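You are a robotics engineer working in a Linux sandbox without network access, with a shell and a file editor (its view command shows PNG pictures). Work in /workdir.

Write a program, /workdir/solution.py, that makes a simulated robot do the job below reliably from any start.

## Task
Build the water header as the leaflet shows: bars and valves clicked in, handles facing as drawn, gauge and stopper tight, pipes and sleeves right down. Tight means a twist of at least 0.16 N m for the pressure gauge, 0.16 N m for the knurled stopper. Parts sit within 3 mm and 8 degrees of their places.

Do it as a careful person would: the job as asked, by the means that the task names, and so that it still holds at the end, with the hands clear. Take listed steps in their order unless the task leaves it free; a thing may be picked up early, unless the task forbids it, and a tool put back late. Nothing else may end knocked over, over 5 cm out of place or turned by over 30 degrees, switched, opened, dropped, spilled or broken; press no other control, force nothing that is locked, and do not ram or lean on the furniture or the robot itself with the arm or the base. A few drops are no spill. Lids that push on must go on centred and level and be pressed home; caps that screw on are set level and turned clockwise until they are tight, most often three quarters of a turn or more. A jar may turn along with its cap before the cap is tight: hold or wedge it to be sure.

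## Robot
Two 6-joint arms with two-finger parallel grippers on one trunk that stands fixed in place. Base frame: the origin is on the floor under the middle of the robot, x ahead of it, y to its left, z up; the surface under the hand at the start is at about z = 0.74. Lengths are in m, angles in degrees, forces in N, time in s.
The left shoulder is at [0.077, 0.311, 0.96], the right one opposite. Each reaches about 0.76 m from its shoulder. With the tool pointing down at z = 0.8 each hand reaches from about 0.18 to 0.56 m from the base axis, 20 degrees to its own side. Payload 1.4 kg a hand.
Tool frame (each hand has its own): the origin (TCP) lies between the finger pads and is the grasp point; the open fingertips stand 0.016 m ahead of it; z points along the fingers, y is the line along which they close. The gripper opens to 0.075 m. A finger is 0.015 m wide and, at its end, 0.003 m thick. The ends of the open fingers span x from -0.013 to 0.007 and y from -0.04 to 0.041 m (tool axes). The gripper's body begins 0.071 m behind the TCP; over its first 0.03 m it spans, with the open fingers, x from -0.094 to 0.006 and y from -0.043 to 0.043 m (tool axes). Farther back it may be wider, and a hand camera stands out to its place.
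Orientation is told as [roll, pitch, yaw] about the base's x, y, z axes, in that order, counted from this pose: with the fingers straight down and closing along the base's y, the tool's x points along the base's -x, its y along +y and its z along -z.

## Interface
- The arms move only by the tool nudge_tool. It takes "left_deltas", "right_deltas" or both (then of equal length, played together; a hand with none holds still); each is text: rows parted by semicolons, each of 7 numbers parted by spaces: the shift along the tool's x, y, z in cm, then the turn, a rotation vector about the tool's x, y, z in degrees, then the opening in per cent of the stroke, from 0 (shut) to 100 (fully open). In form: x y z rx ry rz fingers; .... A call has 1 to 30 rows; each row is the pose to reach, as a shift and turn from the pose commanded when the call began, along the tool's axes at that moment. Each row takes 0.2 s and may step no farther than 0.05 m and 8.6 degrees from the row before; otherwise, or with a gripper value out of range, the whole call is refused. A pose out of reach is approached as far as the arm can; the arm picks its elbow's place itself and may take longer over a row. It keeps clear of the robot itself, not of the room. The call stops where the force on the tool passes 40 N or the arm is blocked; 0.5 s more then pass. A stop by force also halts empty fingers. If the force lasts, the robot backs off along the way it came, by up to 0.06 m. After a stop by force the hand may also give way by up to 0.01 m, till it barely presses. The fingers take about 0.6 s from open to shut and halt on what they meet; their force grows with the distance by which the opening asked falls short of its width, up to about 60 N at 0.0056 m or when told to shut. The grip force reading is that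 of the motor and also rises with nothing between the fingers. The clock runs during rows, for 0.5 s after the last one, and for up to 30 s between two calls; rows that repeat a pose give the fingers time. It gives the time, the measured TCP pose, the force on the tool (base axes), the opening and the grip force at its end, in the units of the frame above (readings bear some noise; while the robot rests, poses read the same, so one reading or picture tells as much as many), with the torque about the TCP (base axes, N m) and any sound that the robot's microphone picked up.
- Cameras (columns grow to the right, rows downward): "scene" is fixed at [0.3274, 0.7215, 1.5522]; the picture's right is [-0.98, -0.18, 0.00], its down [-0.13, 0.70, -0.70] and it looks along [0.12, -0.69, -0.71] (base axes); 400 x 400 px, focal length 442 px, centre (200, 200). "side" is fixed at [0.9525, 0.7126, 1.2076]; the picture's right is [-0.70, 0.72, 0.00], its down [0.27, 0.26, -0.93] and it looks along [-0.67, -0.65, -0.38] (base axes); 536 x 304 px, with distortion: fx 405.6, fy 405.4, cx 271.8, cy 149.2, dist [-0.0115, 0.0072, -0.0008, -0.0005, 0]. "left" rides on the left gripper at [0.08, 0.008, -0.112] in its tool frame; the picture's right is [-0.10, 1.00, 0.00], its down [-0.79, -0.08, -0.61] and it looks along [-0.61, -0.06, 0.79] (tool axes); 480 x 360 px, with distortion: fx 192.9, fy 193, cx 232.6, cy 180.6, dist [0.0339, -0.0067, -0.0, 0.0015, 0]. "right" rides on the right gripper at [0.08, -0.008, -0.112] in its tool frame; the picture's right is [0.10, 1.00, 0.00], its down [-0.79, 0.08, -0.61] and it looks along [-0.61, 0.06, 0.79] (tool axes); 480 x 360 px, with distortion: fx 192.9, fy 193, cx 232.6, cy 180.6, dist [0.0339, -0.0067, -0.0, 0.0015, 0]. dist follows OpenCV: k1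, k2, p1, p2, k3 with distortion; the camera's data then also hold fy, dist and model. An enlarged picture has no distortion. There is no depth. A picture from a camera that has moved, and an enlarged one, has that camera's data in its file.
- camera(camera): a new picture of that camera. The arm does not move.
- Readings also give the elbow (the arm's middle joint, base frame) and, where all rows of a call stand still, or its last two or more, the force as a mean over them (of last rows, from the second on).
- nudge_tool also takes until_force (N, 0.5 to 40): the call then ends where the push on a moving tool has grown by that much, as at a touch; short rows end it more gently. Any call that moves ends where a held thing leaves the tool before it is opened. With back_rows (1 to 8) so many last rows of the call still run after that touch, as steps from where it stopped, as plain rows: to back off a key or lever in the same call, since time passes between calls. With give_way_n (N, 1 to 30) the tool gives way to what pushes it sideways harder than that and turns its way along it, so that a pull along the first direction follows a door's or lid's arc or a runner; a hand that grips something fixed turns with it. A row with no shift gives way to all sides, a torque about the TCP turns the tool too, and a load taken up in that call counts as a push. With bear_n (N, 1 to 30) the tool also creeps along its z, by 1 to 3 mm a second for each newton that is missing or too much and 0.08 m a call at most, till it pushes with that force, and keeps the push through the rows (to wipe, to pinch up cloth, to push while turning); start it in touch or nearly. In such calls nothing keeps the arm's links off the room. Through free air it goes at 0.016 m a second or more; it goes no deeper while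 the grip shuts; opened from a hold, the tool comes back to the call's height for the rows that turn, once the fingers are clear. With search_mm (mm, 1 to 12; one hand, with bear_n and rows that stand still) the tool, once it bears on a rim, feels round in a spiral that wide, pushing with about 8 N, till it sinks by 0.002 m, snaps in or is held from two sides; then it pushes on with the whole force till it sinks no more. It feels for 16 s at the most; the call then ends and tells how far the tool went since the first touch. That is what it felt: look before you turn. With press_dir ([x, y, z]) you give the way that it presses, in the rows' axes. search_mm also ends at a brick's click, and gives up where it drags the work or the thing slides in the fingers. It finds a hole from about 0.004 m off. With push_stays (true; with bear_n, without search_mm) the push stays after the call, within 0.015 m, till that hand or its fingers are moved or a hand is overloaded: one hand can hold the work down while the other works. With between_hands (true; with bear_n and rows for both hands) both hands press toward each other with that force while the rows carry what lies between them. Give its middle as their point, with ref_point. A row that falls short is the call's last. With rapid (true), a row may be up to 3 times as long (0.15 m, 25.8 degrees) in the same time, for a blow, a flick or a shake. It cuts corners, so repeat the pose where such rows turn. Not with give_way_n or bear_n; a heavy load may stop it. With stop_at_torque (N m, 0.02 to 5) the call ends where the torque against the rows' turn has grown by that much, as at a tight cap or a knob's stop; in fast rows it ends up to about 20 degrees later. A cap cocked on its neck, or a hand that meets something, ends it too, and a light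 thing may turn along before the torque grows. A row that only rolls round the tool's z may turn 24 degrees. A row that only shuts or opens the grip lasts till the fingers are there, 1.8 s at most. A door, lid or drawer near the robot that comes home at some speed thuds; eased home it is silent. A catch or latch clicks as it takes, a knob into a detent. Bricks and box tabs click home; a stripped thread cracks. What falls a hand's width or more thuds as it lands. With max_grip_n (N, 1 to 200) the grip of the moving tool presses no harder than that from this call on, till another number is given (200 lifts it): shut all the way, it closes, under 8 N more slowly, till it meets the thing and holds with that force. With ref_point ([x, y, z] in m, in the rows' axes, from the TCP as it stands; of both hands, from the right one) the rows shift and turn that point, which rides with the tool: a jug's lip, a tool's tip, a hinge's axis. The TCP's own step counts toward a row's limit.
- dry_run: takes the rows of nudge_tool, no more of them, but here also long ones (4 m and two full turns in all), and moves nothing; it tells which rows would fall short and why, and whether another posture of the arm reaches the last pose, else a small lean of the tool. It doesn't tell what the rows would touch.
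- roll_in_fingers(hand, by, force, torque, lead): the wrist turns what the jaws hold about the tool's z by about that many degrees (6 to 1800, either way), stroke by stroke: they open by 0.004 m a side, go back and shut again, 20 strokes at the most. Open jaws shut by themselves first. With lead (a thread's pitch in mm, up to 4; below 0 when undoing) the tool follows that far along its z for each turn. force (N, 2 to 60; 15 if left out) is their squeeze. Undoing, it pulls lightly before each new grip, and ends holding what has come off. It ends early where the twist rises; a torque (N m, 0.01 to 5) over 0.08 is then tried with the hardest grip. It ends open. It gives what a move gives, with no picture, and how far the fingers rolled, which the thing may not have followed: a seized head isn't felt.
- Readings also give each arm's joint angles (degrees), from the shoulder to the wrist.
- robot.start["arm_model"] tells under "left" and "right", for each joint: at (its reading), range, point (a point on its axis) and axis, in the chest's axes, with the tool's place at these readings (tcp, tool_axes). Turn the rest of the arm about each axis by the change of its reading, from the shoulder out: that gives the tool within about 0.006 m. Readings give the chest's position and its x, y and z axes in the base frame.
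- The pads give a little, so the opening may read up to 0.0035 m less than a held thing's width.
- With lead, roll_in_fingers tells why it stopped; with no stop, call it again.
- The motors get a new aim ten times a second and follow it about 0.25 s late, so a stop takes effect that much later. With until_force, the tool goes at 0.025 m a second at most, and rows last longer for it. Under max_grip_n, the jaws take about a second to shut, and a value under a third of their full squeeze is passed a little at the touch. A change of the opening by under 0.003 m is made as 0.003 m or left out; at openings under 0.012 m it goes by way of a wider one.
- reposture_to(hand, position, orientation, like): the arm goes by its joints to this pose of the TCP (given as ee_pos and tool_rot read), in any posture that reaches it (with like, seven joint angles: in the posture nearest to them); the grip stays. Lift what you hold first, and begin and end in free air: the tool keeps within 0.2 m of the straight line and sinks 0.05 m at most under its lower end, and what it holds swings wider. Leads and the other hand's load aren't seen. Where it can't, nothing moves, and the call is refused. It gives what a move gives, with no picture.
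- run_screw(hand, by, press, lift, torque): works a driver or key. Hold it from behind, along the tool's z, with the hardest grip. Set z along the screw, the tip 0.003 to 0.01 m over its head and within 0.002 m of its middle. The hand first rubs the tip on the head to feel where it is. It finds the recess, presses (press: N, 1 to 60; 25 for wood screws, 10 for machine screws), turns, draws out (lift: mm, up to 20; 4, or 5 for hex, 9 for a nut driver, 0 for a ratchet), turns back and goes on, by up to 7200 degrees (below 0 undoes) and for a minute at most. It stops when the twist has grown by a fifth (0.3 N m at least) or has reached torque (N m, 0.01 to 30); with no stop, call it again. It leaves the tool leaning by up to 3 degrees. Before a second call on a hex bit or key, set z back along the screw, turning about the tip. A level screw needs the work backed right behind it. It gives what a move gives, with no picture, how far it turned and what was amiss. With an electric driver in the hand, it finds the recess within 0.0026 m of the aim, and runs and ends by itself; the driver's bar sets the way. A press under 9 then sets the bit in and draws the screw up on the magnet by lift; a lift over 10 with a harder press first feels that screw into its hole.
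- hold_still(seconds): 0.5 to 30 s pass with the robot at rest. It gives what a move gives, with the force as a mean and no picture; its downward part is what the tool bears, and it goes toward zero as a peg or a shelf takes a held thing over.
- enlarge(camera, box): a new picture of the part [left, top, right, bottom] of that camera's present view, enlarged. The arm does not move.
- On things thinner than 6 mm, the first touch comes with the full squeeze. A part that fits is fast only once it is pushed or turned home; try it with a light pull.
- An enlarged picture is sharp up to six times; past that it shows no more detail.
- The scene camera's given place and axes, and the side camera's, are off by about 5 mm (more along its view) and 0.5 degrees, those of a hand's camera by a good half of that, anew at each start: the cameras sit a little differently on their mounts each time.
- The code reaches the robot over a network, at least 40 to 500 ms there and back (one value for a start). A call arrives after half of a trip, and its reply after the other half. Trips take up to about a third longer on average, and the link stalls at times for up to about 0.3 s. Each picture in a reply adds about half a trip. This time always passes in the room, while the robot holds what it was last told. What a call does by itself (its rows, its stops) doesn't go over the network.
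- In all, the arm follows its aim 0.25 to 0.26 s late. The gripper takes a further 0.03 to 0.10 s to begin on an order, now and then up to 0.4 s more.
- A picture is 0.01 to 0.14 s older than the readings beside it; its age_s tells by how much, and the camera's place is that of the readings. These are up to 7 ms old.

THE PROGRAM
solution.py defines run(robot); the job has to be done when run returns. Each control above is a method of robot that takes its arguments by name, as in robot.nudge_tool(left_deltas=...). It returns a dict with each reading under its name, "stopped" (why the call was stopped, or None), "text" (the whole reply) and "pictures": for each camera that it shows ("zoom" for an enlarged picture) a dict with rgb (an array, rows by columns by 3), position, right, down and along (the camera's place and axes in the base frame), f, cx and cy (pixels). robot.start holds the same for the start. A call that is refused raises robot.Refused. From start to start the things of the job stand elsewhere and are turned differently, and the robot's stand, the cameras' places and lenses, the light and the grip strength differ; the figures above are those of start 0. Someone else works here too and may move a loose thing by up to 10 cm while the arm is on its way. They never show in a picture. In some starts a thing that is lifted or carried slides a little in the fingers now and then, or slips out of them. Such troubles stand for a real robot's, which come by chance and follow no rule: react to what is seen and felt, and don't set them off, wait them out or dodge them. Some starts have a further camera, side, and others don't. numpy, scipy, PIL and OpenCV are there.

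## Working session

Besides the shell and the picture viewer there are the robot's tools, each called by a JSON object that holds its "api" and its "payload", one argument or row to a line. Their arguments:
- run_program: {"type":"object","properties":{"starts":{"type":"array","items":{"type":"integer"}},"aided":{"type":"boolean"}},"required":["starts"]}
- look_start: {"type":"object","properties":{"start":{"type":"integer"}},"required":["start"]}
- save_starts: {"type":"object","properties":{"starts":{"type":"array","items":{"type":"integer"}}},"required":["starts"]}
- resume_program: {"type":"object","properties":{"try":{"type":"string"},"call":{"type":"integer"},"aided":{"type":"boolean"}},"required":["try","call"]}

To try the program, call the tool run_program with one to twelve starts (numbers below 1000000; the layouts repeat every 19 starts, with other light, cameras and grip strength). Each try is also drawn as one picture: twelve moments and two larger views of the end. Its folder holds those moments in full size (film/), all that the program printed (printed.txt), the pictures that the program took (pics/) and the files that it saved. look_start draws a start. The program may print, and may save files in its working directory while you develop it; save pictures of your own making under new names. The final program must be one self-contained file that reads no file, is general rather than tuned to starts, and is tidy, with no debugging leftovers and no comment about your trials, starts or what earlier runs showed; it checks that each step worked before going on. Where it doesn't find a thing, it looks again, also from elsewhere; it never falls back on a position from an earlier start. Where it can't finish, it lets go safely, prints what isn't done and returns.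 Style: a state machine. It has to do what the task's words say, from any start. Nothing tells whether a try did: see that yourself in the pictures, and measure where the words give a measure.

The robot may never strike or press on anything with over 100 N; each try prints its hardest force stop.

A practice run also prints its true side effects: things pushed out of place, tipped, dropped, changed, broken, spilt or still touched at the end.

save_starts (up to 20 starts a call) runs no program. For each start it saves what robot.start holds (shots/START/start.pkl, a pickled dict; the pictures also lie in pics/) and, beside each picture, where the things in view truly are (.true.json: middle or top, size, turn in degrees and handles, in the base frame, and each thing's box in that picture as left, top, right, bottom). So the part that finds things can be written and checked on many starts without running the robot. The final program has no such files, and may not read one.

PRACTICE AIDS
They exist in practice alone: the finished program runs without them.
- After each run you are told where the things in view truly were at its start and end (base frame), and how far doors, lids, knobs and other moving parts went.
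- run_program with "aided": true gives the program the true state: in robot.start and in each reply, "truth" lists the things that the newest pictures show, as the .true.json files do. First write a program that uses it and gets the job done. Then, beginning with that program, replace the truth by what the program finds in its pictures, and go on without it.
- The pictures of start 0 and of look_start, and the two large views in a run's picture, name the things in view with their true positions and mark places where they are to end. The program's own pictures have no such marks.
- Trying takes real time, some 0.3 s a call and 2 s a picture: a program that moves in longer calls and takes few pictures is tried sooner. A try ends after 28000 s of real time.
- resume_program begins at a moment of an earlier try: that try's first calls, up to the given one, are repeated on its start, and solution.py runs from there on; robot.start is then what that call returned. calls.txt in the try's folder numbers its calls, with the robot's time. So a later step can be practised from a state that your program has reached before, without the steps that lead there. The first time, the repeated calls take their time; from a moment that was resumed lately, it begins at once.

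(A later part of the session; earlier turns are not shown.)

```bash
cd /workdir; cat src/00_head.py src/15_shapes.py src/20_arm.py
```

```text
"""Builds the water header of the leaflet with two arms and their hand cameras.

Every thing on the bench has a simple solid model. The models are fitted to the
edges in the pictures, which tells where the parts, the board and the hands
truly are. A state machine then takes the parts through the leaflet's steps.
"""
from contextlib import contextmanager, suppress
from copy import copy
from dataclasses import dataclass, replace
from enum import Enum
from functools import cached_property
from itertools import chain, combinations, product, zip_longest

import numpy as np
import cv2
from scipy.spatial import ConvexHull
from scipy.spatial.transform import Rotation

MM = 0.001
DEG = np.pi / 180
HANDS = ("left", "right")
X, Y, Z = np.eye(3)
BENCH_Z = 0.74
RNG = np.random.default_rng(0)


# ---------------------------------------------------------------- poses

def norm(v):
    return np.sqrt((np.asarray(v) ** 2).sum(-1))


def unit(v):
    return np.asarray(v) / np.maximum(norm(v), 1e-12)[..., None]


def turn(vector):
    """Rotation matrices of rotation vectors."""
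    angle = norm(vector)[..., None, None]
    skew = np.cross(np.eye(3), unit(vector)[..., None, :])
    return np.eye(3) + np.sin(angle) * skew + (1 - np.cos(angle)) * skew @ skew


def turn_vector(matrix):
    return Rotation.from_matrix(matrix.reshape(-1, 3, 3)).as_rotvec().reshape(matrix.shape[:-1])


def transposed(matrix):
    return np.swapaxes(matrix, -1, -2)


def turn_onto(a, b):
    """The shortest rotation that takes direction a to direction b."""
    axis = np.cross(a, b)
    return turn(unit(axis) * np.arctan2(norm(axis), (a * b).sum(-1))[..., None])


def angle_between(a, b):
    return np.arctan2(norm(np.cross(a, b)), (a * b).sum(-1))


def wrap(angle):
    return (angle + np.pi) % (2 * np.pi) - np.pi


def pose(place=(0, 0, 0), axes=np.eye(3)):
    place, axes = np.asarray(place, float), np.asarray(axes)
    out = np.zeros(np.broadcast_shapes(place.shape[:-1], axes.shape[:-2]) + (4, 4))
    out[..., :3, :3], out[..., :3, 3], out[..., 3, 3] = axes, place, 1
    return out


def spun(angle):
    return pose(axes=turn(np.multiply.outer(angle, Z)))


def inverse(frame):
    return np.linalg.inv(frame)


def carry(frame, points):
    """Points given in a frame, told in that frame's parent."""
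    points = np.asarray(points, float)
    if points.ndim == 1:
        return frame[..., :3, :3] @ points + frame[..., :3, 3]
    return points @ transposed(frame[..., :3, :3]) + frame[..., None, :3, 3]


def shifted(frame, shift):
    return pose(shift) @ frame


def twist_about(twist, centre):
    """The motion that turns by twist[3:] about a centre and shifts by twist[:3]."""
    axes = turn(twist[..., 3:])
    return pose(centre + twist[..., :3] - (axes @ centre[..., None])[..., 0], axes)


def turned(frame, vector, centre):
    vector = np.asarray(vector, float)
    return twist_about(np.concatenate([0 * vector, vector], -1), centre) @ frame


def difference(new, old):
    """Shift and turn from one pose to another, in base axes."""
    return np.concatenate([(new - old)[..., :3, 3], turn_vector(new[..., :3, :3] @ transposed(old[..., :3, :3]))], -1)


def blend(a, b, share):
    step = difference(b, a) * np.asarray(share)[..., None]
    return pose(a[:3, 3] + step[..., :3], turn(step[..., 3:]) @ a[:3, :3])


def twist_pose(twist):
    return pose(twist[..., :3], turn(twist[..., 3:]))


def doubt(across, up, lean, spin):
    """Covariance of a pose from its spreads in mm and degrees."""
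    return np.diag(np.r_[np.array([across, across, up]) * MM, np.array([lean, lean, spin]) * DEG] ** 2)


def turned_doubt(cov, axes):
    both = np.kron(np.eye(2), axes)
    return both @ cov @ both.T


# ---------------------------------------------------------------- the things of the job (mm)

BAR_HALF = {BLUE: 110, RED: 85}
BAR_ROW = {BLUE: -40.5, RED: 51.3}
BAR_SEAT = {BLUE: 22, RED: 42}
HOLE_DEPTH = 12 * MM


def board_shape():
    solids = [box(WOOD, (-95, 94.6), (-149.9, 149.9), (0, 11.4))]
    solids += [rod(STEEL, 3.7, (11.4, 13.6), at=(x, y, 0), crisp=0.5) for x in (-83, 83) for y in (-138, 138)]
    for colour, half in BAR_HALF.items():
        x, seat = BAR_ROW[colour], BAR_SEAT[colour]
        for side, wall in ((1, 4), (-1, 18.2)):
            ys = (side * (half - 17), side * (half + 5))
            solids.append(box(colour, (x - 18.9, x + 18.9), ys, (11.4, seat - 0.5)))
            solids += [box(colour, (x + s * 15.3, x + s * 18.8), ys, (seat - 0.5, seat + 18.5)) for s in (-1, 1)]
            solids.append(box(colour, (x - 15.3, x + 15.3), (side * (half + 1), ys[1]), (seat - 0.5, seat + wall)))
    return Shape(solids)


def port_places(colour):
    return np.arange(BAR_HALF[colour] - 25, 50 - BAR_HALF[colour], -50)


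def bar_shape(colour):
    half = BAR_HALF[colour]
    return Shape([box(BRASS, (-13.2, 13.2), (0.7 - half, half - 0.7), (-13.1, 13.3)),
                  rod(BRASS, 9.1, (half, half + 10), Y), rod(colour, 11.4, (half + 10, half + 25), Y),
                  box(colour, (-14.3, 14.3), (-25, 25), (-8, 8), 0.5),
                  nut(STEEL, 22.1, (14.3, 28), 30 - half), nut(SHADE, 11.7, (28, 28.1), 30 - half)]
                 + [rod(BRASS, 12.05, (14.3, 27.8), at=(0, y, 0), bore=8.1) for y in port_places(colour)])


def valve_shape(colour):
    return Shape([rod(COPPER, 7.88, (0, 13.1)), nut(BRASS, 21.6, (13.1, 19.3)),
                  rod(BRASS, 12, (19.3, 42.8), crisp=0.6), rod(BRASS, 11.45, (42.8, 47.2)),
                  rod(BRASS, 5.6, (47.2, 65)), rod(BRASS, 4.5, (65, 67.2), crisp=0.5),
                  rod(STEEL, 4, (-18.8, -10), X, (0, 0, 31.7), crisp=0.5),
                  box(colour, (-23, -18.8), (-13.6, 13.6), (26.9, 36.5))])


BOARD = board_shape()
BARS = {colour: bar_shape(colour) for colour in (RED, BLUE)}
VALVES = {colour: valve_shape(colour) for colour in (RED, BLUE)}
PIPES = {colour: Shape([rod(colour, 7.9, (0, 79.7), bore=5.9)]) for colour in (RED, BLUE)}
SLEEVE = Shape([rod(COPPER, 9.55, (0, 15.7), bore=8.7)])
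STOPPER = Shape([rod(BRASS, 6.4, (0.4, 10.2)), rod(BRASS, 9.8, (10.2, 15.1)), rod(BRASS, 14.6, (15.1, 29.5))])
GAUGE = Shape([rod(BRASS, 6.4, (-0.8, 10.1)), rod(BRASS, 8.7, (10.1, 21), crisp=0.3), rod(DARK, 23.55, (21, 41.7)),
               rod(PALE, 21.4, (41.7, 41.9))])
PARTS_TRAY = Shape([box(WOOD, (-100, 110), (-125, 125), (0, 15.7))]
                   + [rod(SHADE, 8.55, (15.7, 15.8), at=(0, y, 0)) for y in range(-100, 101, 50)]
                   + [rod(SHADE, 7.25, (15.7, 15.8), at=(75, y, 0)) for y in (-50, 50)])
PIPE_TRAY = Shape([box(WOOD, (-105, 105), (-125, 125), (0, 15.7))])
FULL_PIPE_TRAY = Shape(PIPE_TRAY.solids + [rod(RED if y < 0 else BLUE, 7.9, (15.7, 95.7), at=(75, y, 0))
                                           for y in range(-100, 101, 50)])
LEAFLET = Shape([block(PAPER, [(x, y, z) for x, z in ((2, 5), (152, 264), (152, 5)) for y in (-210, 210)])])
UNKNOWN = Shape([box(ANY, (-35, 35), (-35, 35), (-15, 45), 0)])
BENCH_TOP = Shape([box(BENCH, (0, 1100), (-700, 800), (-40, 0), 0)])
RACK = Shape([box(BLUE, (-70, 450), (-900, -580), (-200, 700), 0)])
BOARD_SPAN = np.array([[-0.11, -0.163], [0.11, 0.163]])
BENCH_SPAN = np.array([[-0.33, -0.58], [0.36, 0.58]])


def finger_shape(side):
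    """One finger, with its pad in the plane y = 0 of the tool frame."""
    levels = ((15.7, 5.4, -6.5, 0, 2.8), (-8, 4.7, -25.8, 0.3, 7.4), (-39, 6.3, -57.4, 3.3, 18.4),
              (-54, 6.5, -94, 3.3, 23), (-68, 6.5, -94, 3.3, 23))
    return Shape([block(DARK, [(x, side * y, z) for z, front, back, inner, outer in levels[i:i + 2]
                               for x in (front, back) for y in (inner, outer)], float(i < 2)) for i in range(4)])


FINGERS = {side: finger_shape(side) for side in (-1, 1)}
PALM = Shape([box(DARK, (-94, 7), (-43, 43), (-86, -58), 0), rod(DARK, 31, (-195, -86), at=(-44, 0, 0), crisp=0)])
CAMERA_BOX = Shape([box(DARK, (-15, 98), (-20, 20), (-137, -119), 0)])
WRIST_MOTOR = Shape([rod(DARK, 34, (-98, 0), X, crisp=0), box(DARK, (-70, 35), (-35, 35), (-105, -25), 0)])
LINKS = [Shape([rod(PALE, 42, (-30, length + 30), crisp=0)]) for length in (264, 252)]
TRUNK = Shape([box(DARK, (-150, 150), (-420, 420), (780, 905), 0), rod(DARK, 45, (900, 1600), crisp=0)])


# ---------------------------------------------------------------- arms

SHOULDER = {"left": np.array([0.06, 0.3, 0.96]), "right": np.array([0.06, -0.3, 0.96])}
LENGTHS, OUTSET, BEND = np.array([0.264, 0.25224, 0.074]), 0.02, np.arctan2(0.06, 0.245)
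WRIST_TO_TCP = np.array([0.044, 0, 0.1663])
LOWEST, HIGHEST = np.array([[-148, -88, 22, -88, -88, -118], [148, 118, 175, 88, 88, 118]]) * DEG
DRAG = np.array([0.42, 1.4, 0.8, 0.9, 0.78, 0.72]) * DEG
STICKING = np.array([0.45, 2.5, 1.6, 1.35, 1.0, 1.0]) * DEG
TAP_GAIN = np.array([1.0, 1.0, 0.8, 1.4, 2.3, 2.3])
TAP_SCATTER = np.array([0.12, 0.2, 0.4, 0.14, 0.09, 0.12]) * DEG
STIFFNESS = np.array([80.0, 80, 80, 10, 10, 10])
DOWN = np.diag([-1.0, 1, -1])
STROKE = 0.075
CAMERA = {"left": pose([0.08, 0.0078, -0.1115], turn([-0.49637, -0.54774, 1.60173])),
          "right": pose([0.08, -0.0078, -0.1106], turn([-0.53366, -0.48375, 1.41556]))}


def link_slopes(q):
    return np.cumsum(q[..., 1:4], -1) - [0, BEND, 0]


def link_frames(hand, q):
    """Frames of the upper arm, the forearm, the wrist and the tool for joint angles q."""
    swing, slopes = turn(q[..., :1] * Z), link_slopes(q)
    upper, fore, wrist = (swing @ turn(slopes[..., i, None] * Y) for i in range(3))
    shoulder = SHOULDER[hand] + OUTSET * swing[..., 0]
    elbow = shoulder + LENGTHS[0] * upper[..., 2]
    centre = elbow + LENGTHS[1] * fore[..., 2] + LENGTHS[2] * wrist[..., 2]
    tool = wrist @ turn(q[..., 4:5] * X) @ turn(q[..., 5:] * Z)
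    return pose(shoulder, upper), pose(elbow, fore), pose(centre, wrist), pose(centre + tool @ WRIST_TO_TCP, tool)


def tool_frame(hand, q):
    return link_frames(hand, q)[3]


def joint_angles(hand, frames):
    """Joint angles for tool frames; a frame out of reach gets a straight elbow, which is past its limit."""
    axes = frames[..., :3, :3]
    centre = frames[..., :3, 3] - axes @ WRIST_TO_TCP - SHOULDER[hand]
    swing = np.arctan2(centre[..., 1], centre[..., 0])
    axes = turn(-swing[..., None] * Z) @ axes
    pitch = np.arctan2(axes[..., 0, 2], axes[..., 2, 2]) % (2 * np.pi)
    out = norm(centre[..., :2]) - OUTSET - LENGTHS[2] * np.sin(pitch)
    up = centre[..., 2] - LENGTHS[2] * np.cos(pitch)
    upper, fore = LENGTHS[:2]
    elbow = np.arccos(np.clip((out ** 2 + up ** 2 - upper ** 2 - fore ** 2) / (2 * upper * fore), -1, 1))
    lift = np.arctan2(out, up) - np.arctan2(fore * np.sin(elbow), upper + fore * np.cos(elbow))
    return np.stack([swing, lift, elbow + BEND, pitch - lift - elbow - BEND,
                     np.arcsin(np.clip(-axes[..., 1, 2], -1, 1)), np.arctan2(axes[..., 1, 0], axes[..., 1, 1])], -1)


def slack(q):
    """How far the joints are from their nearest limit."""
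    return np.minimum(q - LOWEST, HIGHEST - q).min(-1)


def leaning(place, azimuth, tilt):
    """A tool frame whose fingers lean from straight down by tilt, towards an azimuth."""
    return pose(place, turn(np.multiply.outer(azimuth, Z)) @ turn(np.multiply.outer(-tilt, Y)) @ DOWN)


class Calibration:
    """A Kalman filter for how the true hand differs from the motors' readings.

    Its state: a twist of the arm's base; the joints' offsets, slopes and play; the links' sag;
    a twist at the tool, and a second one there that fades as the arm moves on.
    """

    SPREAD = np.r_[np.array([11, 11, 2]) * MM, np.array([0.3, 0.3, 1]) * DEG, [2 * DEG] * 6, [0.5 * DEG] * 9, [0.03 * DEG] * 6,
                   [1.5 * MM] * 3, [0.3 * DEG] * 3, [1.4 * MM] * 3, [0.3 * DEG] * 3]
    MIDDLE = np.array([0, 30, 80, 30, 0, 0]) * DEG

    def __init__(self, hand):
        self.hand, self.state, self.cov = hand, 0 * self.SPREAD, np.diag(self.SPREAD ** 2)
        self.state[21], self.flank = 0.07 * DEG, np.zeros(6)
        tips = self.slope(self.MIDDLE + [0, 0, 0, 40 * DEG, 0, 0], np.zeros(3))[:3]
        self.cov -= self.cov @ tips.T @ np.linalg.solve(tips @ self.cov @ tips.T + (7 * MM) ** 2 * np.eye(3), tips @ self.cov)

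    def errors(self, q, state):
        out = state[..., 6:12] + state[..., 12:18] * (q - self.MIDDLE) - state[..., 21:27] * self.flank
        out[..., 1:4] += state[..., 18:21] * (np.sin(link_slopes(q)) - 0.5)
        return out

    def ends(self, state):
        return twist_about(state[..., :6], SHOULDER[self.hand]), twist_pose(state[..., 27:33] + state[..., 33:])

    def frame(self, q, state=None):
        state = self.state if state is None else state
        base, tool = self.ends(state)
        return base @ tool_frame(self.hand, q + self.errors(q, state)) @ tool

    def joints(self, frames):
        """The readings at which the hand truly is at these frames."""
        base, tool = self.ends(self.state)
        true = joint_angles(self.hand, inverse(base) @ frames @ inverse(tool))
        q = true - self.errors(true - self.state[6:12], self.state)
        q[..., 2] = np.where(true[..., 2] < BEND + 6 * DEG, 0, q[..., 2])
        return q

    def slope(self, q, point=PALM.middle):
        """How the hand's turn and a point on it change with the state."""
        moved = self.frame(q, self.state + 1e-5 * np.eye(len(self.state)))
        out = difference(moved, self.frame(q)).T / 1e-5
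        out[:3] += np.cross(out[3:].T, self.frame(q)[:3, :3] @ point).T
        return out

    def doubt(self, q):
        slope = self.slope(q)
        return slope @ self.cov @ slope.T

    def advance(self, step):
        """Follows a step of the joints."""
        self.flank = np.clip(self.flank + step / (0.08 * DEG), -1, 1)
        keep = np.r_[np.ones(33), [np.exp(-abs(step).max() / (25 * DEG))] * 6]
        self.state = self.state * keep
        self.cov = self.cov * np.outer(keep, keep) + np.diag((1 - keep ** 2) * self.SPREAD ** 2)

    def loosen(self, share):
        self.cov = self.cov + np.diag(np.r_[np.zeros(33), share * self.SPREAD[33:]] ** 2)

    def forget(self, share):
        self.cov = self.cov + np.diag((share * self.SPREAD) ** 2)

    def learn(self, q, twist, cov):
        """Takes in a fit that moved the palm by a twist and left this covariance."""
        before = self.doubt(q)
        gain = self.cov @ self.slope(q).T @ np.linalg.inv(before)
        self.state = self.state + gain @ twist
        self.cov = self.cov - 0.97 * gain @ (before - cov) @ gain.T


def probe_points():
    """Rows of point and radius that stand for the palm, and for the links in their own frames."""
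    palm = PALM.solids[0].skin(11 * MM)
    motor = [(-0.044, 0, z, 0.036) for z in (-0.105, -0.135, -0.165)]
    bracket = [(x, 0, -0.122, 0.014) for x in (0, 0.02, 0.04, 0.06)] + [(0.085, 0, -0.123, 0.024)]
    links = [[(0, 0, z, 0.045) for z in np.linspace(0.1, 0.26, 3)], [(0, 0, z, 0.045) for z in np.linspace(0, 0.25, 6)],
             [(-0.04, 0, 0, 0.04), (-0.07, 0, 0, 0.04), (-0.04, 0, -0.05, 0.04)]]
    return [np.array(rows) for rows in links] + [np.vstack([np.c_[palm, [4 * MM] * len(palm)], motor, bracket])]


def finger_points():
    tip, rest = (np.vstack([s.skin(step * MM) for s in solids])
                 for solids, step in ((FINGERS[1].solids[:1], 5), (FINGERS[1].solids[1:], 10)))
    points = np.vstack([tip, rest])
    return np.c_[points, np.clip(-0.05 * points[:, 2], 0, 3 * MM)]


PROBES, FINGER_PROBES = probe_points(), finger_points()


def hand_probes(opening):
    """Rows of point and radius that stand for a hand with its fingers at an opening."""
    return np.vstack([PROBES[3]] + [(FINGER_PROBES + [0, opening / 2, 0, 0]) * [1, side, 1, 1] for side in (-1, 1)])


class Arm:
    """One arm: its readings, the pose last commanded, and where its hand truly is."""

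    def __init__(self, hand, reply):
        self.hand, self.model, self.camera, self.tint = hand, Calibration(hand), CAMERA[hand], np.zeros(3)
        self.palm = Body("palm", PALM, pose(), doubt(1, 1, 1, 1))
        self.fingers = [Body("finger", FINGERS[side], pose(), holder=self.palm) for side in (-1, 1)]
        self.limbs = [Body("limb", shape, pose()) for shape in LINKS + [WRIST_MOTOR, CAMERA_BOX]]
        self.held, self.grasp, self.weight, self.q, self.lens = None, None, 0.0, None, None
        self.lag, self.sticking, self.way = np.array([-DRAG, DRAG]), np.array([STICKING] * 2), np.zeros(6)
        self.read(reply)
        self.sent, self.astray, self.opening = self.reading, True, self.width

    @property
    def frame(self):
        return self.palm.frame

    @property
    def eye(self):
        return carry(self.frame, self.camera[:3, 3])

    @property
    def bodies(self):
        return [self.palm] + self.fingers + self.limbs

    def read(self, reply):
        """Takes the joint angles that agree best with the rounded readings of the joints and of the tool."""
        self.angles, place, euler, self.width, self.force, self.torque = (
            np.array(reply[self.hand + "_" + name])
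            for name in ("joint angles", "ee_pos", "tool_rot", "gripper_width", "ft_force", "torque"))
        side = -1 if self.hand == "left" else 1
        q = (np.delete(self.angles, 2) - [0, 0, 0, 0, 90, 0]) * [side, 1, 1, 1, side, side] * DEG
        told = pose(place, Rotation.from_euler("xyz", euler, degrees=True).as_matrix() @ DOWN)
        frame, weights = tool_frame(self.hand, q), np.array([9, 9, 9, 1, 1, 1])
        slope = difference(tool_frame(self.hand, q + 1e-5 * np.eye(6)), frame) / 1e-5 * weights
        self.take(q + np.linalg.solve(slope @ slope.T + np.eye(6), slope @ (difference(told, frame) * weights)))

    def take(self, q):
        if self.q is not None:
            self.model.advance(q - self.q)
        self.reading, self.q = tool_frame(self.hand, q), q
        self.arrange(self.model.frame(q))

    def arrange(self, frame):
        """Puts the hand at a frame, with all that rides on it."""
        self.palm.frame = frame
        gap = self.width + (2 * MM if self.held else 0)
        for side, finger in zip((-1, 1), self.fingers):
            finger.frame = frame @ pose(side * gap / 2 * Y)
        for limb, place in zip(self.limbs, link_frames(self.hand, joint_angles(self.hand, frame))):
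            limb.frame = place
        if self.held:
            self.held.put(frame @ inverse(self.grasp))

    def ghosts(self, frame):
        """Bodies that stand for the arm with its hand at a frame."""
        places = link_frames(self.hand, joint_angles(self.hand, frame)) + (frame,)
        return [Body("limb", body.shape, place) for body, place in zip(self.limbs + [self.palm], places)]

    def hold(self, part):
        self.held, part.holder, self.grasp = part, self.palm, inverse(part.frame) @ self.frame

    def let_go(self):
        if self.held:
            self.held.holder = None
        self.held, self.weight = None, 0.0

    def probes(self, frames, opening, load=None):
        """Points and radii that stand for the arm at these tool frames, with a load given in tool axes."""
        hand = np.vstack([hand_probes(opening)] + ([] if load is None else [np.c_[load, 0 * load[:, 0]]]))
        groups = zip(link_frames(self.hand, joint_angles(self.hand, frames))[:3] + (frames,), PROBES[:3] + [hand])
        points, radii = zip(*((carry(frame, rows[:, :3]), rows[:, 3]) for frame, rows in groups))
        return np.concatenate(points, -2), np.concatenate(radii)

    def load(self):
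        return carry(inverse(self.grasp), self.held.shape.skin(8 * MM)) if self.held else None

    def levers(self, q, point):
        """How far a point, given in tool axes, moves for each joint's turn."""
        q = q[..., None, :]
        return (carry(self.model.frame(q + 1e-5 * np.eye(6)), point) - carry(self.model.frame(q), point)) / 1e-5

    def strain(self, q, force, point):
        """How far the soft joints' aims must lie beyond them for the hand to push with a force at a point."""
        return self.levers(q, point) @ force / STIFFNESS

    def droop(self, q):
        """The strain that bears the load's weight."""
        if not self.held:
            return 0 * q
        return self.strain(q, self.weight * Z, carry(inverse(self.grasp), self.held.shape.centroid))

    def aims(self, path):
        """Joint aims that make the dragging joints follow a path of readings; a joint that starts gets a kick."""
        way, out, last = np.zeros(6), [], self.q
        for i, q in enumerate(path):
            moving = abs(q - last) > 0.06 * DEG
            starting = moving & (np.sign(q - last) != way) & (abs(path[i:i + 4] - last).max(0) > DEG) & (i + 2 < len(path))
            way, last = np.where(moving, np.sign(q - last), way), np.where(moving, q, last)
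            out.append(q + self.lag.mean(0) + way * np.where(starting, STICKING, (self.lag[1] - self.lag[0]) / 2))
        self.way = way
        return np.array(out) + self.droop(path)

    def learn_lag(self, aim, start):
        """After a free move: keeps how far each joint that moved has stayed behind its aim."""
        lag = aim - self.q - self.droop(self.q)
        for joint in np.nonzero((self.q - start) * self.way > 0.25 * DEG)[0]:
            way, drag = self.way[joint], DRAG[joint]
            side = int(way > 0)
            seen = np.clip(lag[joint], (way - 0.8) * drag, (way + 0.8) * drag)
            self.lag[side, joint] += 0.4 * (seen - self.lag[side, joint])

    def rest(self):
        """The aims that leave each joint midway between the two ends of its friction."""
        return self.q + self.lag.mean(0) + self.droop(self.q)

    def miss(self, spot, target, sinking):
        """How far a frame that rides on the tool is off a target, and what each joint does about it.

        With sinking, both hold for the moment when the shoulder alone has lowered it to the target's level.
        """
        q = self.q.copy()
        for _ in range(3 if sinking else 1):
            frame = self.model.frame(q) @ spot
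            slope = difference(self.model.frame(q + 1e-5 * np.eye(6)) @ spot, frame) / 1e-5
            error = difference(target, frame)
            q[1] += error[2] / slope[1, 2]
        if sinking:
            slope = slope - np.outer(slope[:, 2] / slope[1, 2], slope[1])
        return error, slope, q[1] - self.q[1]

    def correction(self, error, slope, joints):
        """The steps of those few joints that best undo an error, given how roughly each one steps."""
        best, least = None, np.inf
        for count in range(1, len(joints) + 1):
            for chosen in map(list, combinations(joints, count)):
                some = slope[chosen]
                step = np.linalg.solve(some @ some.T + 1e-5 * np.eye(count), some @ error)
                step /= max(1, abs(step).max() / (1.3 * DEG))
                cost = norm(error - step @ some) ** 2 + 0.12 * ((TAP_SCATTER[chosen] * norm(some)) ** 2).sum()
                if cost < least:
                    best, least = step @ np.eye(6)[chosen], cost
        return best

    def rows(self, poses):
        """The text of rows for commanded poses."""
        steps = inverse(self.sent) @ poses
        numbers = np.c_[100 * steps[:, :3, 3], turn_vector(steps[:, :3, :3]) / DEG,
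                        np.full(len(steps), np.clip(100 * self.opening / STROKE, 0, 100))]
        return ";".join(" ".join("%.3f" % n for n in row) for row in numbers)

    def paced(self, poses):
        """The same poses, with more put between wherever a step is too long for a row."""
        out, last = [], self.sent
        for frame in poses:
            step = difference(frame, last)
            count = int(max(norm(step[:3]) / 0.048, norm(step[3:]) / (8.2 * DEG))) + 1
            out.extend(blend(last, frame, np.arange(1, count + 1) / count))
            last = frame
        return np.array(out)
```

```bash
cd /workdir; cat src/40_plan.py src/42_kinds.py
```

```text
# ---------------------------------------------------------------- ways

def clearances(arm, frames, opening, scene, load=None, margin=0.0):
    """For each tool frame, the least room between the arm and the scene (30 mm at most); bulky parts keep a margin."""
    out = [np.zeros(0)]
    for start in range(0, len(frames), 200):
        points, radii = arm.probes(frames[start:start + 200], opening, load)
        wide = radii > 10 * MM
        out.append(np.minimum((scene.distance(points[:, wide], 0.075 + margin) - radii[wide]).min(1) - margin,
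                              (scene.distance(points[:, ~wide], 0.034) - radii[~wide]).min(1)))
    return np.minimum(np.concatenate(out), 0.03)


class Router:
    """Finds a path of joint readings that keeps an arm and its load clear of a scene."""

    ROOM = 22 * MM

    def __init__(self, arm, scene):
        self.arm, self.scene, self.load = arm, scene, arm.load()
        self.opening = max(arm.width, arm.opening)

    def room(self, path):
        return clearances(self.arm, self.arm.model.frame(path), self.opening, self.scene, self.load)

    def raised(self, q, height, way=Z):
        """The farthest of a few poses straight above q, or along another way, that is within reach."""
        frames = shifted(self.arm.model.frame(q), np.outer([1, 0.7, 0.4], height * way))
        return next((p for p in self.arm.model.joints(frames) if slack(p) > 2 * DEG), q)

    def leg(self, a, b):
        frames = tool_frame(self.arm.hand, np.linspace(a, b, 9))
        steps = difference(frames[1:], frames[:-1])
        length = np.maximum(norm(steps[:, :3]), 0.3 * norm(steps[:, 3:])).sum()
        return np.linspace(a, b, int(length / 0.011) + 2)[1:]

    def candidates(self, start, goal):
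        yield []
        for first, second in ((0.04, 0.04), (0.09, 0.04), (0.04, 0.09), (0.1, 0.1), (0.17, 0.17)):
            yield [self.raised(start, first), self.raised(goal, second)]
        for i in range(50):
            ends = [self.raised(q, RNG.uniform(0.02, 0.12), blend(pose(Z), pose(-frame[:3, 2]), RNG.random())[:3, 3])
                    for q, frame in ((start, self.arm.frame), (goal, self.arm.model.frame(goal)))]
            middle = np.mean(ends, 0) - np.array([0, 15, 0, 0, 0, 0]) * DEG + RNG.normal(size=6) * (8 + i / 2) * DEG
            if slack(middle) > 3 * DEG:
                yield [ends[0], middle, ends[1]]

    def route(self, start, goal):
        ends = self.room(np.array([start, goal]))
        best, least = None, 12 * MM
        for stops in self.candidates(start, goal):
            stops = [start] + stops + [goal]
            path = np.vstack([self.leg(a, b) for a, b in zip(stops, stops[1:])])
            index = np.arange(len(path))
            needed = np.minimum(self.ROOM, np.minimum(ends[0] + 2 * MM * index, ends[1] + 2 * MM * index[::-1]) - MM)
            room = self.room(path)
            lack = (needed - room).max()
            if lack < least and (room > np.minimum(needed, 8 * MM) - 2 * MM).all():
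                best, least = self.thinned(path, room), lack
            if least <= 0:
                break
        return best

    @staticmethod
    def thinned(path, room):
        """Fewer, longer rows where there is room; short ones near things and at the end."""
        chosen = [len(path) - 1]
        while chosen[-1] > 0:
            near = room[max(chosen[-1] - 6, 0):chosen[-1] + 4].min()
            chosen.append(max(chosen[-1] - int(np.clip(near / (7 * MM), 1, min(4, len(chosen)))), 0))
        return path[chosen[::-1]]


# ---------------------------------------------------------------- the parts and how they are held

LIFT, SAG = 40 * MM, 9 * MM
SPINS = spun(np.arange(24) * 15 * DEG)


@dataclass(frozen=True)
class Fitting:
    """How a part goes into its seat.

    depth: from the mouth to home; play: how far it may be off at the mouth;
    levers: how much its turns about x, y and z count toward that; pushes: the forces to try.
    """
    depth: float
    play: float
    levers: tuple
    pushes: tuple = ()
    threaded: bool = False


@dataclass
class Kind:
    """A kind of part.

    holds: the places to grip, as rows of y, z, width, opening and depth in the fingers (mm), and a cost;
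    they are round, but those at z = 0 are the top and the bottom of a bar;
    lean: how far from upright it may be let go and still right itself.
    """
    shape: Shape
    count: int
    weight: float
    squeeze: float
    holds: tuple
    lean: float
    fitting: Fitting

    @cached_property
    def grips(self):
        """Tool frames in the part's frame that touch it with the pads alone, with their widths, openings and costs."""
        scene, found = Scene([Body("", self.shape, pose())]), []
        tilts = np.arange(-125, 126, 5) if self.shape.round else np.r_[-120:20:10, 20:60:5, 60:121:10]
        spins = SPINS[:1] if self.shape.round else SPINS
        flats = pose(axes=turn(np.outer([-1, 1], np.pi / 2 * Y)))[:, None] @ SPINS[6::12]
        for y, z, width, opening, depth, cost in np.array(self.holds) * [MM, MM, MM, MM, MM, 1]:
            frames = leaning(0 * Z, 0.0, tilts * DEG) @ pose([4 * MM - depth / 4, 0, -depth])
            frames = shifted((spins if z else flats).reshape(-1, 1, 4, 4) @ frames, [0, y, z]).reshape(-1, 4, 4)
            shut, ajar, wide = (scene.distance(carry(frames, hand_probes(gap)[:, :3])).min(1)
                                for gap in (width + MM, width + 8 * MM, opening))
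            costs = cost + 1.5 * np.clip(1 - np.minimum(ajar, wide) / (3.8 * MM), 0, 1)
            keep = np.minimum(shut, wide) > 0
            found.append((frames[keep], np.full(keep.sum(), width), np.full(keep.sum(), opening), costs[keep]))
        return tuple(map(np.concatenate, zip(*found)))

    @cached_property
    def twins(self):
        """The frames, told in the part's own, in which it fills the same room; upside down ones come last."""
        if self.shape.reversible:
            return np.concatenate([SPINS, turned(SPINS, np.pi * Y, self.shape.middle)])
        return SPINS if self.shape.round else SPINS[:1]


CLIP = Fitting(18.5 * MM, 0.8 * MM, (0.02, 0.012, 0.09), (14, 22, 28, 34, 40))
THREAD = Fitting(10 * MM, 0.5 * MM, (0.015, 0.015, 0.002), threaded=True)
PORT = Fitting(12.8 * MM, 0.5 * MM, (0.012, 0.012, 0.008), (10, 18, 24, 30, 36))
BARB = Fitting(19.8 * MM, 0.6 * MM, (0.012, 0.012, 0.002), (8, 14, 20, 26, 32))
SLIDE = Fitting(79.7 * MM, 0.28 * MM, (0.005, 0.005, 0.002))
COLD_HOLDS = ((-15, 25, 24.1, 40, 9, 0), (35, 25, 24.1, 40, 9, 0.7), (10, 0, 28, 44, 14, 0.5), (-45, 0, 28, 44, 9, 2))
HOT_HOLDS = ((10, 25, 24.1, 40, 9, 0), (60, 25, 24.1, 40, 9, 3), (-20, 0, 28, 44, 9, 0.5))
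VALVE_HOLDS = ((0, 41, 23.8, 39, 3, 0), (0, 43, 23.8, 39, 9, 0.5), (0, 60, 11.2, 27, 9, 1.5), (0, 58, 11.2, 22, 12, 3),
               (0, 5, 15.8, 29, 11.5, 2), (0, 45, 23.8, 35, 12, 3))
PIPE_HOLDS = ((0, 40, 15.8, 32, 0, 0), (0, 62, 15.8, 32, 3, 0.3), (0, 62, 15.8, 27, 12, 2.5))
GAUGE_HOLDS = ((0, 32, 47.1, 62, 4, 0), (0, 33, 47.1, 62, 9, 0.5))
STOPPER_HOLDS = ((0, 24, 29.2, 45, 6, 0), (0, 24, 29.2, 45, 10, 0.5), (0, 22.5, 29.2, 41, 12, 2.5))
SLEEVE_HOLDS = ((0, 12, 19.1, 34, 10, 0), (0, 9, 19.1, 34, 11.5, 0.5), (0, 8, 19.1, 30, 12.5, 2.5))
KINDS = {"cold bar": Kind(BARS[BLUE], 1, 4.4, 200, COLD_HOLDS, 20 * DEG, CLIP),
         "hot bar": Kind(BARS[RED], 1, 3.5, 200, HOT_HOLDS, 20 * DEG, CLIP),
         "blue pipe": Kind(PIPES[BLUE], 3, 0.1, 40, PIPE_HOLDS, 0, BARB),
         "red pipe": Kind(PIPES[RED], 2, 0.1, 40, PIPE_HOLDS, 0, BARB),
         "blue valve": Kind(VALVES[BLUE], 3, 0.8, 200, VALVE_HOLDS, 0, PORT),
         "red valve": Kind(VALVES[RED], 2, 0.8, 200, VALVE_HOLDS, 0, PORT),
         "gauge": Kind(GAUGE, 1, 0.8, 45, GAUGE_HOLDS, 0, THREAD),
         "stopper": Kind(STOPPER, 1, 0.5, 45, STOPPER_HOLDS, 0, THREAD),
         "sleeve": Kind(SLEEVE, 5, 0.1, 25, SLEEVE_HOLDS, 22 * DEG, SLIDE)}


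class Seat:
    """A place for a part, on the board or on the part in another seat; stage is its step in the leaflet.

    fast: the part has clicked or is tight, or needs neither; done: nothing more is to be tried here.
    """

    PATIENCE = 3

    def __init__(self, name, stage, base, place):
        self.name, self.stage, self.base, self.place = name, stage, base, pose(np.array(place) * MM)
        self.fitting, self.failures, self.tried = KINDS[name].fitting, 0, False
        self.vacate()

    def vacate(self):
        self.part, self.done = None, False
        self.undo()

    def undo(self):
        self.fast = self.fitting in (BARB, SLIDE)

    @property
    def chain(self):
        """This seat and those that bear it, from the board up."""
        return (self.base.chain if isinstance(self.base, Seat) else []) + [self]

    @property
    def pivot(self):
        """The middle of the port in which a valve, with all that it carries, has a little play."""
        return carry(self.chain[1].home, 6 * MM * Z)

    @property
    def carrier(self):
        return self.base.part if isinstance(self.base, Seat) else self.base

    @property
    def ready(self):
        return not isinstance(self.base, Seat) or self.base.done

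    @property
    def home(self):
        return self.carrier.frame @ self.place

    def sunk(self, depth):
        """The frame of a part that has gone so far into the mouth."""
        return self.home @ pose((self.fitting.depth - depth) * Z)

    def target(self, part, depth):
        """Where a part should be when it is so far in; a round one may keep its spin."""
        return self.sunk(depth) @ spun(self.spin(part.frame) * part.shape.round)

    def depth(self, part):
        return -carry(inverse(self.sunk(0)), part.frame[:3, 3])[2]

    def aside(self, part):
        return norm(carry(inverse(self.home), part.frame[:3, 3])[:2])

    def spin(self, frame):
        """How far a frame is turned about the seat's axis."""
        axes = self.home[:3, :3].T @ frame[:3, :3]
        return np.arctan2(axes[1, 0] - axes[0, 1], axes[0, 0] + axes[1, 1])

    def entered(self, part):
        return self.depth(part) > 3 * MM and self.aside(part) < 2.5 * MM

    @property
    def filled(self):
        """Whether its part is seen to be right down, upright and facing as it should."""
        part = self.part
        return (self.entered(part) and self.depth(part) > self.fitting.depth - 1.6 * MM
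                and angle_between(part.frame[:3, 2], Z) < 6.5 * DEG
                and (part.shape.round or abs(self.spin(part.frame)) < 5.5 * DEG))

    @property
    def overhang(self):
        """How far the middle of a pipe stands aside of its valve's port."""
        return (self.part.middle - self.pivot) * [1, 1, 0] if self.fitting is BARB else np.zeros(3)

    @property
    def sound(self):
        return self.fast and self.filled and norm(self.overhang) < 2 * MM

    def judge(self):
        """Settles, after a look, whether there is more to do here; a part that is down isn't tried for ever."""
        if self.depth(self.part) < self.fitting.depth - 3 * MM:
            self.undo()
        self.failures += not self.sound
        self.done = self.sound or (self.filled and self.failures >= self.PATIENCE)


def leaflet(board):
    """The seats in the order of the leaflet's steps; within a step the rear row comes first."""
    seats = []
    for colour, bar, plug, hue in ((RED, "hot bar", "stopper", "red"), (BLUE, "cold bar", "gauge", "blue")):
        clips = Seat(bar, 1, board, (BAR_ROW[colour], 0, BAR_SEAT[colour] + 13.5))
        seats += [clips, Seat(plug, 2, clips, (0, 30 - BAR_HALF[colour], 18))]
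        for y in port_places(colour):
            port = Seat(hue + " valve", 3, clips, (0, y, 15))
            barb = Seat(hue + " pipe", 4, port, (0, 0, 47.4))
            seats += [port, barb, Seat("sleeve", 5, barb, (0, 0, 0))]
    return sorted(seats, key=lambda seat: seat.stage)


@dataclass
class Move:
    """An arm takes a part, thought of as being at the frame start, by a grip, and brings it to the frame end.

    stand is the frame in which the part comes to rest on the bench; it is None if the move ends in the seat.
    """
    cost: float
    arm: Arm
    part: Body
    start: np.ndarray
    grip: np.ndarray
    width: float
    opening: float
    end: np.ndarray
    stand: np.ndarray
    column: int


class Spot:
    """Frames at which a part may be taken or let go, and what that costs for each arm and grip."""

    def __init__(self, planner, frames, extra=0.0, stand=None, exact=False):
        self.planner, self.frames, self.extra, self.stand = planner, frames, extra, stand
        self.assess(exact)

    def assess(self, exact):
        self.exact, self.table = exact, self.planner.costs(self.frames, exact)
        self.giving = (self.table + np.reshape(self.extra, (-1, 1))).min(0)
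        self.taking = self.table[:len(self.planner.kind.twins[:len(SPINS)])].min(0)

    def frame(self, column):
        return self.frames[(self.table[:, column] + self.extra).argmin()]


class Planner:
    """Chooses the arms, the grips and the stopovers on the bench that take a part to its seat."""

    STOPOVER = 4.0

    def __init__(self, cell, part, shunned):
        self.cell, self.part, self.kind, self.shunned = cell, part, KINDS[part.name], shunned
        self.scene, self.turning = Scene([body for body in cell.things if body is not part]), False

    def costs(self, frames, exact):
        """For each frame of the part, the cost of each arm's grips; unless exact, only the bench is in the way."""
        grips, _, openings, costs = self.kind.grips
        table = np.full((len(frames), len(self.cell.arms), len(grips)), np.inf)
        for opening in np.unique(openings):
            rows, columns = np.nonzero((frames[:, 2, :3] @ grips[:, :3, 2].T < -0.25) & (openings == opening))
            tools, probes = frames[rows] @ grips[columns], hand_probes(opening)
            above = (tools[:, 2, :3] @ probes[:, :3].T - probes[:, 3]).min(1) + tools[:, 2, 3] - BENCH_Z
            for i, arm in enumerate(self.cell.arms):
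                some = np.nonzero(above > 0)[0]
                cost = self.grip_costs(arm, tools[some], above[some], opening if exact else None)
                table[rows[some], i, columns[some]] = cost + costs[columns[some]]
        return table.reshape(len(frames), -1)

    def grip_costs(self, arm, tools, room, opening):
        q = arm.model.joints(tools)
        free = slack(q)
        if opening:
            free = np.minimum(free, slack(arm.model.joints(shifted(tools, LIFT * Z))) + 2 * DEG)
            for frames in (tools, shifted(tools, LIFT / 2 * Z)):
                some = (free > 5 * DEG) & (room > 0)
                room[some] = np.minimum(room[some], clearances(arm, frames[some], opening, self.scene, None, SAG * self.turning))
        cost = (4 * np.clip(1 - room / (9 * MM), 0, 1) ** 2 + 4 * np.clip(1 - free / (25 * DEG), 0, 1) ** 2
                + (1 + tools[:, 2, 2]) + 0.3 * abs(q[:, 4:]).sum(1))
        for other, tool in self.shunned:
            if other is arm and len(tools):
                gaps = difference(tools, tool)
                cost += 3 * (norm(gaps[:, :3]) < 0.03) * np.clip(1 - norm(gaps[:, 3:]) / (30 * DEG), 0, 1)
        return np.where((free > 5 * DEG) & (room > 0), cost, np.inf)

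    def stations(self, posture, leans):
        """Free places on the bench before the board where the part can rest in a posture, and be let go with leans."""
        shape, twins, spots = self.kind.shape, self.kind.twins[:len(SPINS)], []
        axes = np.concatenate([pose(axes=posture) @ twins @ pose(axes=turn(lean * Y)) for lean in leans])
        axes = shifted(axes, np.outer(-carry(axes, shape.hull)[..., 2].min(1), Z))
        extra = np.repeat(1.0 * np.array(leans, bool), len(twins))
        for place in self.cell.front_places():
            for spin in SPINS[:1] if shape.round and posture[2, 2] > 0.9 else SPINS[::2]:
                frames = shifted(spin @ axes, place)
                points = carry(frames[0], shape.skin(8 * MM)) * [1, 1, 0] + (BENCH_Z + 0.02) * Z
                if within(points, self.cell.region()).all() and self.scene.distance(points).min() > 0.019:
                    spots.append(Spot(self, frames, extra, frames[0]))
        return spots

    def stopovers(self, frame):
        """The stations for the part when upright and, if it is lying at a frame, when it lies like that."""
        lean, postures = self.kind.lean, self.kind.shape.postures
        present = postures[(postures[:, 2] @ frame[2, :3]).argmax()]
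        return (self.stations(np.eye(3), (0, lean, -lean) if lean else (0,))
                + (self.stations(present, (0,)) if present[2, 2] < 0.9 else []))

    def goal(self, seat, depth):
        """The spot at which the hand has the part so deep in its seat.

        It counts double, as the work is done there; a hand that leans far pushes poorly.
        """
        self.turning = seat.fitting.threaded
        spot = Spot(self, seat.sunk(depth) @ self.kind.twins[:len(SPINS)], exact=True)
        if self.turning:
            spot.table = np.mean([np.roll(spot.table, i, 0) for i in range(-1, 4)], 0)
        tilts = np.tile(angle_between(self.kind.grips[0][:, :3, 2], -Z), len(self.cell.arms))
        weakness = 6 * np.maximum(tilts / (25 * DEG) - 1.4, 0) ** 2 * bool(seat.fitting.pushes)
        spot.table, self.turning = 2 * spot.table + weakness, False
        spot.giving = spot.table.min(0)
        return spot

    def move(self, seat):
        """The first move on the cheapest way to a seat, or to the bench if there is none; None if there is no way."""
        start = Spot(self, self.part.frame @ self.kind.twins, exact=True)
        taking = start.table.min(0)
        ends = [] if seat is None else [self.goal(seat, 8 * MM if seat.fitting is SLIDE else seat.fitting.depth)]
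        direct = min([(taking + end.giving).min() for end in ends], default=np.inf)
        spots = self.stopovers(self.part.frame) if direct > self.STOPOVER + 3 and np.isfinite(taking).any() else []
        while True:
            cost, column, way = self.cheapest(taking, spots, ends or spots)
            if not np.isfinite(cost):
                return None
            if all(spot.exact for spot in way):
                break
            for spot in way:
                if not spot.exact:
                    spot.assess(True)
        return self.made(cost, column, start.frame(column), way[0])

    def made(self, cost, column, start, spot):
        grips, widths, openings, _ = self.kind.grips
        side, index = divmod(column, len(grips))
        return Move(cost, self.cell.arms[side], self.part, start, grips[index], widths[index], openings[index],
                    spot.frame(column), spot.stand, column)

    def regrip(self, seat):
        """A move that takes hold of a part that is in its seat but not home; None if there is none."""
        goal = self.goal(seat, seat.depth(self.part))
        column, twins = goal.giving.argmin(), self.part.frame @ self.kind.twins[:len(SPINS)]
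        start = twins[norm(difference(twins, goal.frame(column))[:, 3:]).argmin()]
        return self.made(goal.giving[column], column, start, goal) if np.isfinite(goal.giving[column]) else None

    def retreat(self, move):
        """A move that is under way, changed to end at a free place on the bench, or else where it began."""
        spots = sorted(self.stopovers(move.start), key=lambda spot: spot.giving[move.column])[:6]
        for spot in spots:
            spot.assess(True)
        spots = [spot for spot in spots if np.isfinite(spot.giving[move.column])]
        if not spots:
            return replace(move, end=move.start, stand=move.start)
        return self.made(move.cost, move.column, move.start, min(spots, key=lambda spot: spot.giving[move.column]))

    def cheapest(self, taking, spots, ends):
        """The cost, the first grip and the spots of the cheapest way with three stopovers at most."""
        if not ends:
            return np.inf, 0, []
        table = np.array([end.giving for end in ends])
        ahead, ways = table.min(0), [[ends[i]] for i in table.argmin(0)]
        takings, givings = np.array([spot.taking for spot in spots]), np.array([spot.giving for spot in spots])
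        for _ in range(3 if spots else 0):
            onward = takings + ahead
            table = givings + onward.min(1)[:, None] + self.STOPOVER
            nexts, better = onward.argmin(1), table.min(0) < ahead
            ways = [[spots[i]] + ways[nexts[i]] if gain else way for i, gain, way in zip(table.argmin(0), better, ways)]
            ahead = np.minimum(ahead, table.min(0))
        column = (taking + ahead).argmin()
        return (taking + ahead)[column], column, ways[column]
```

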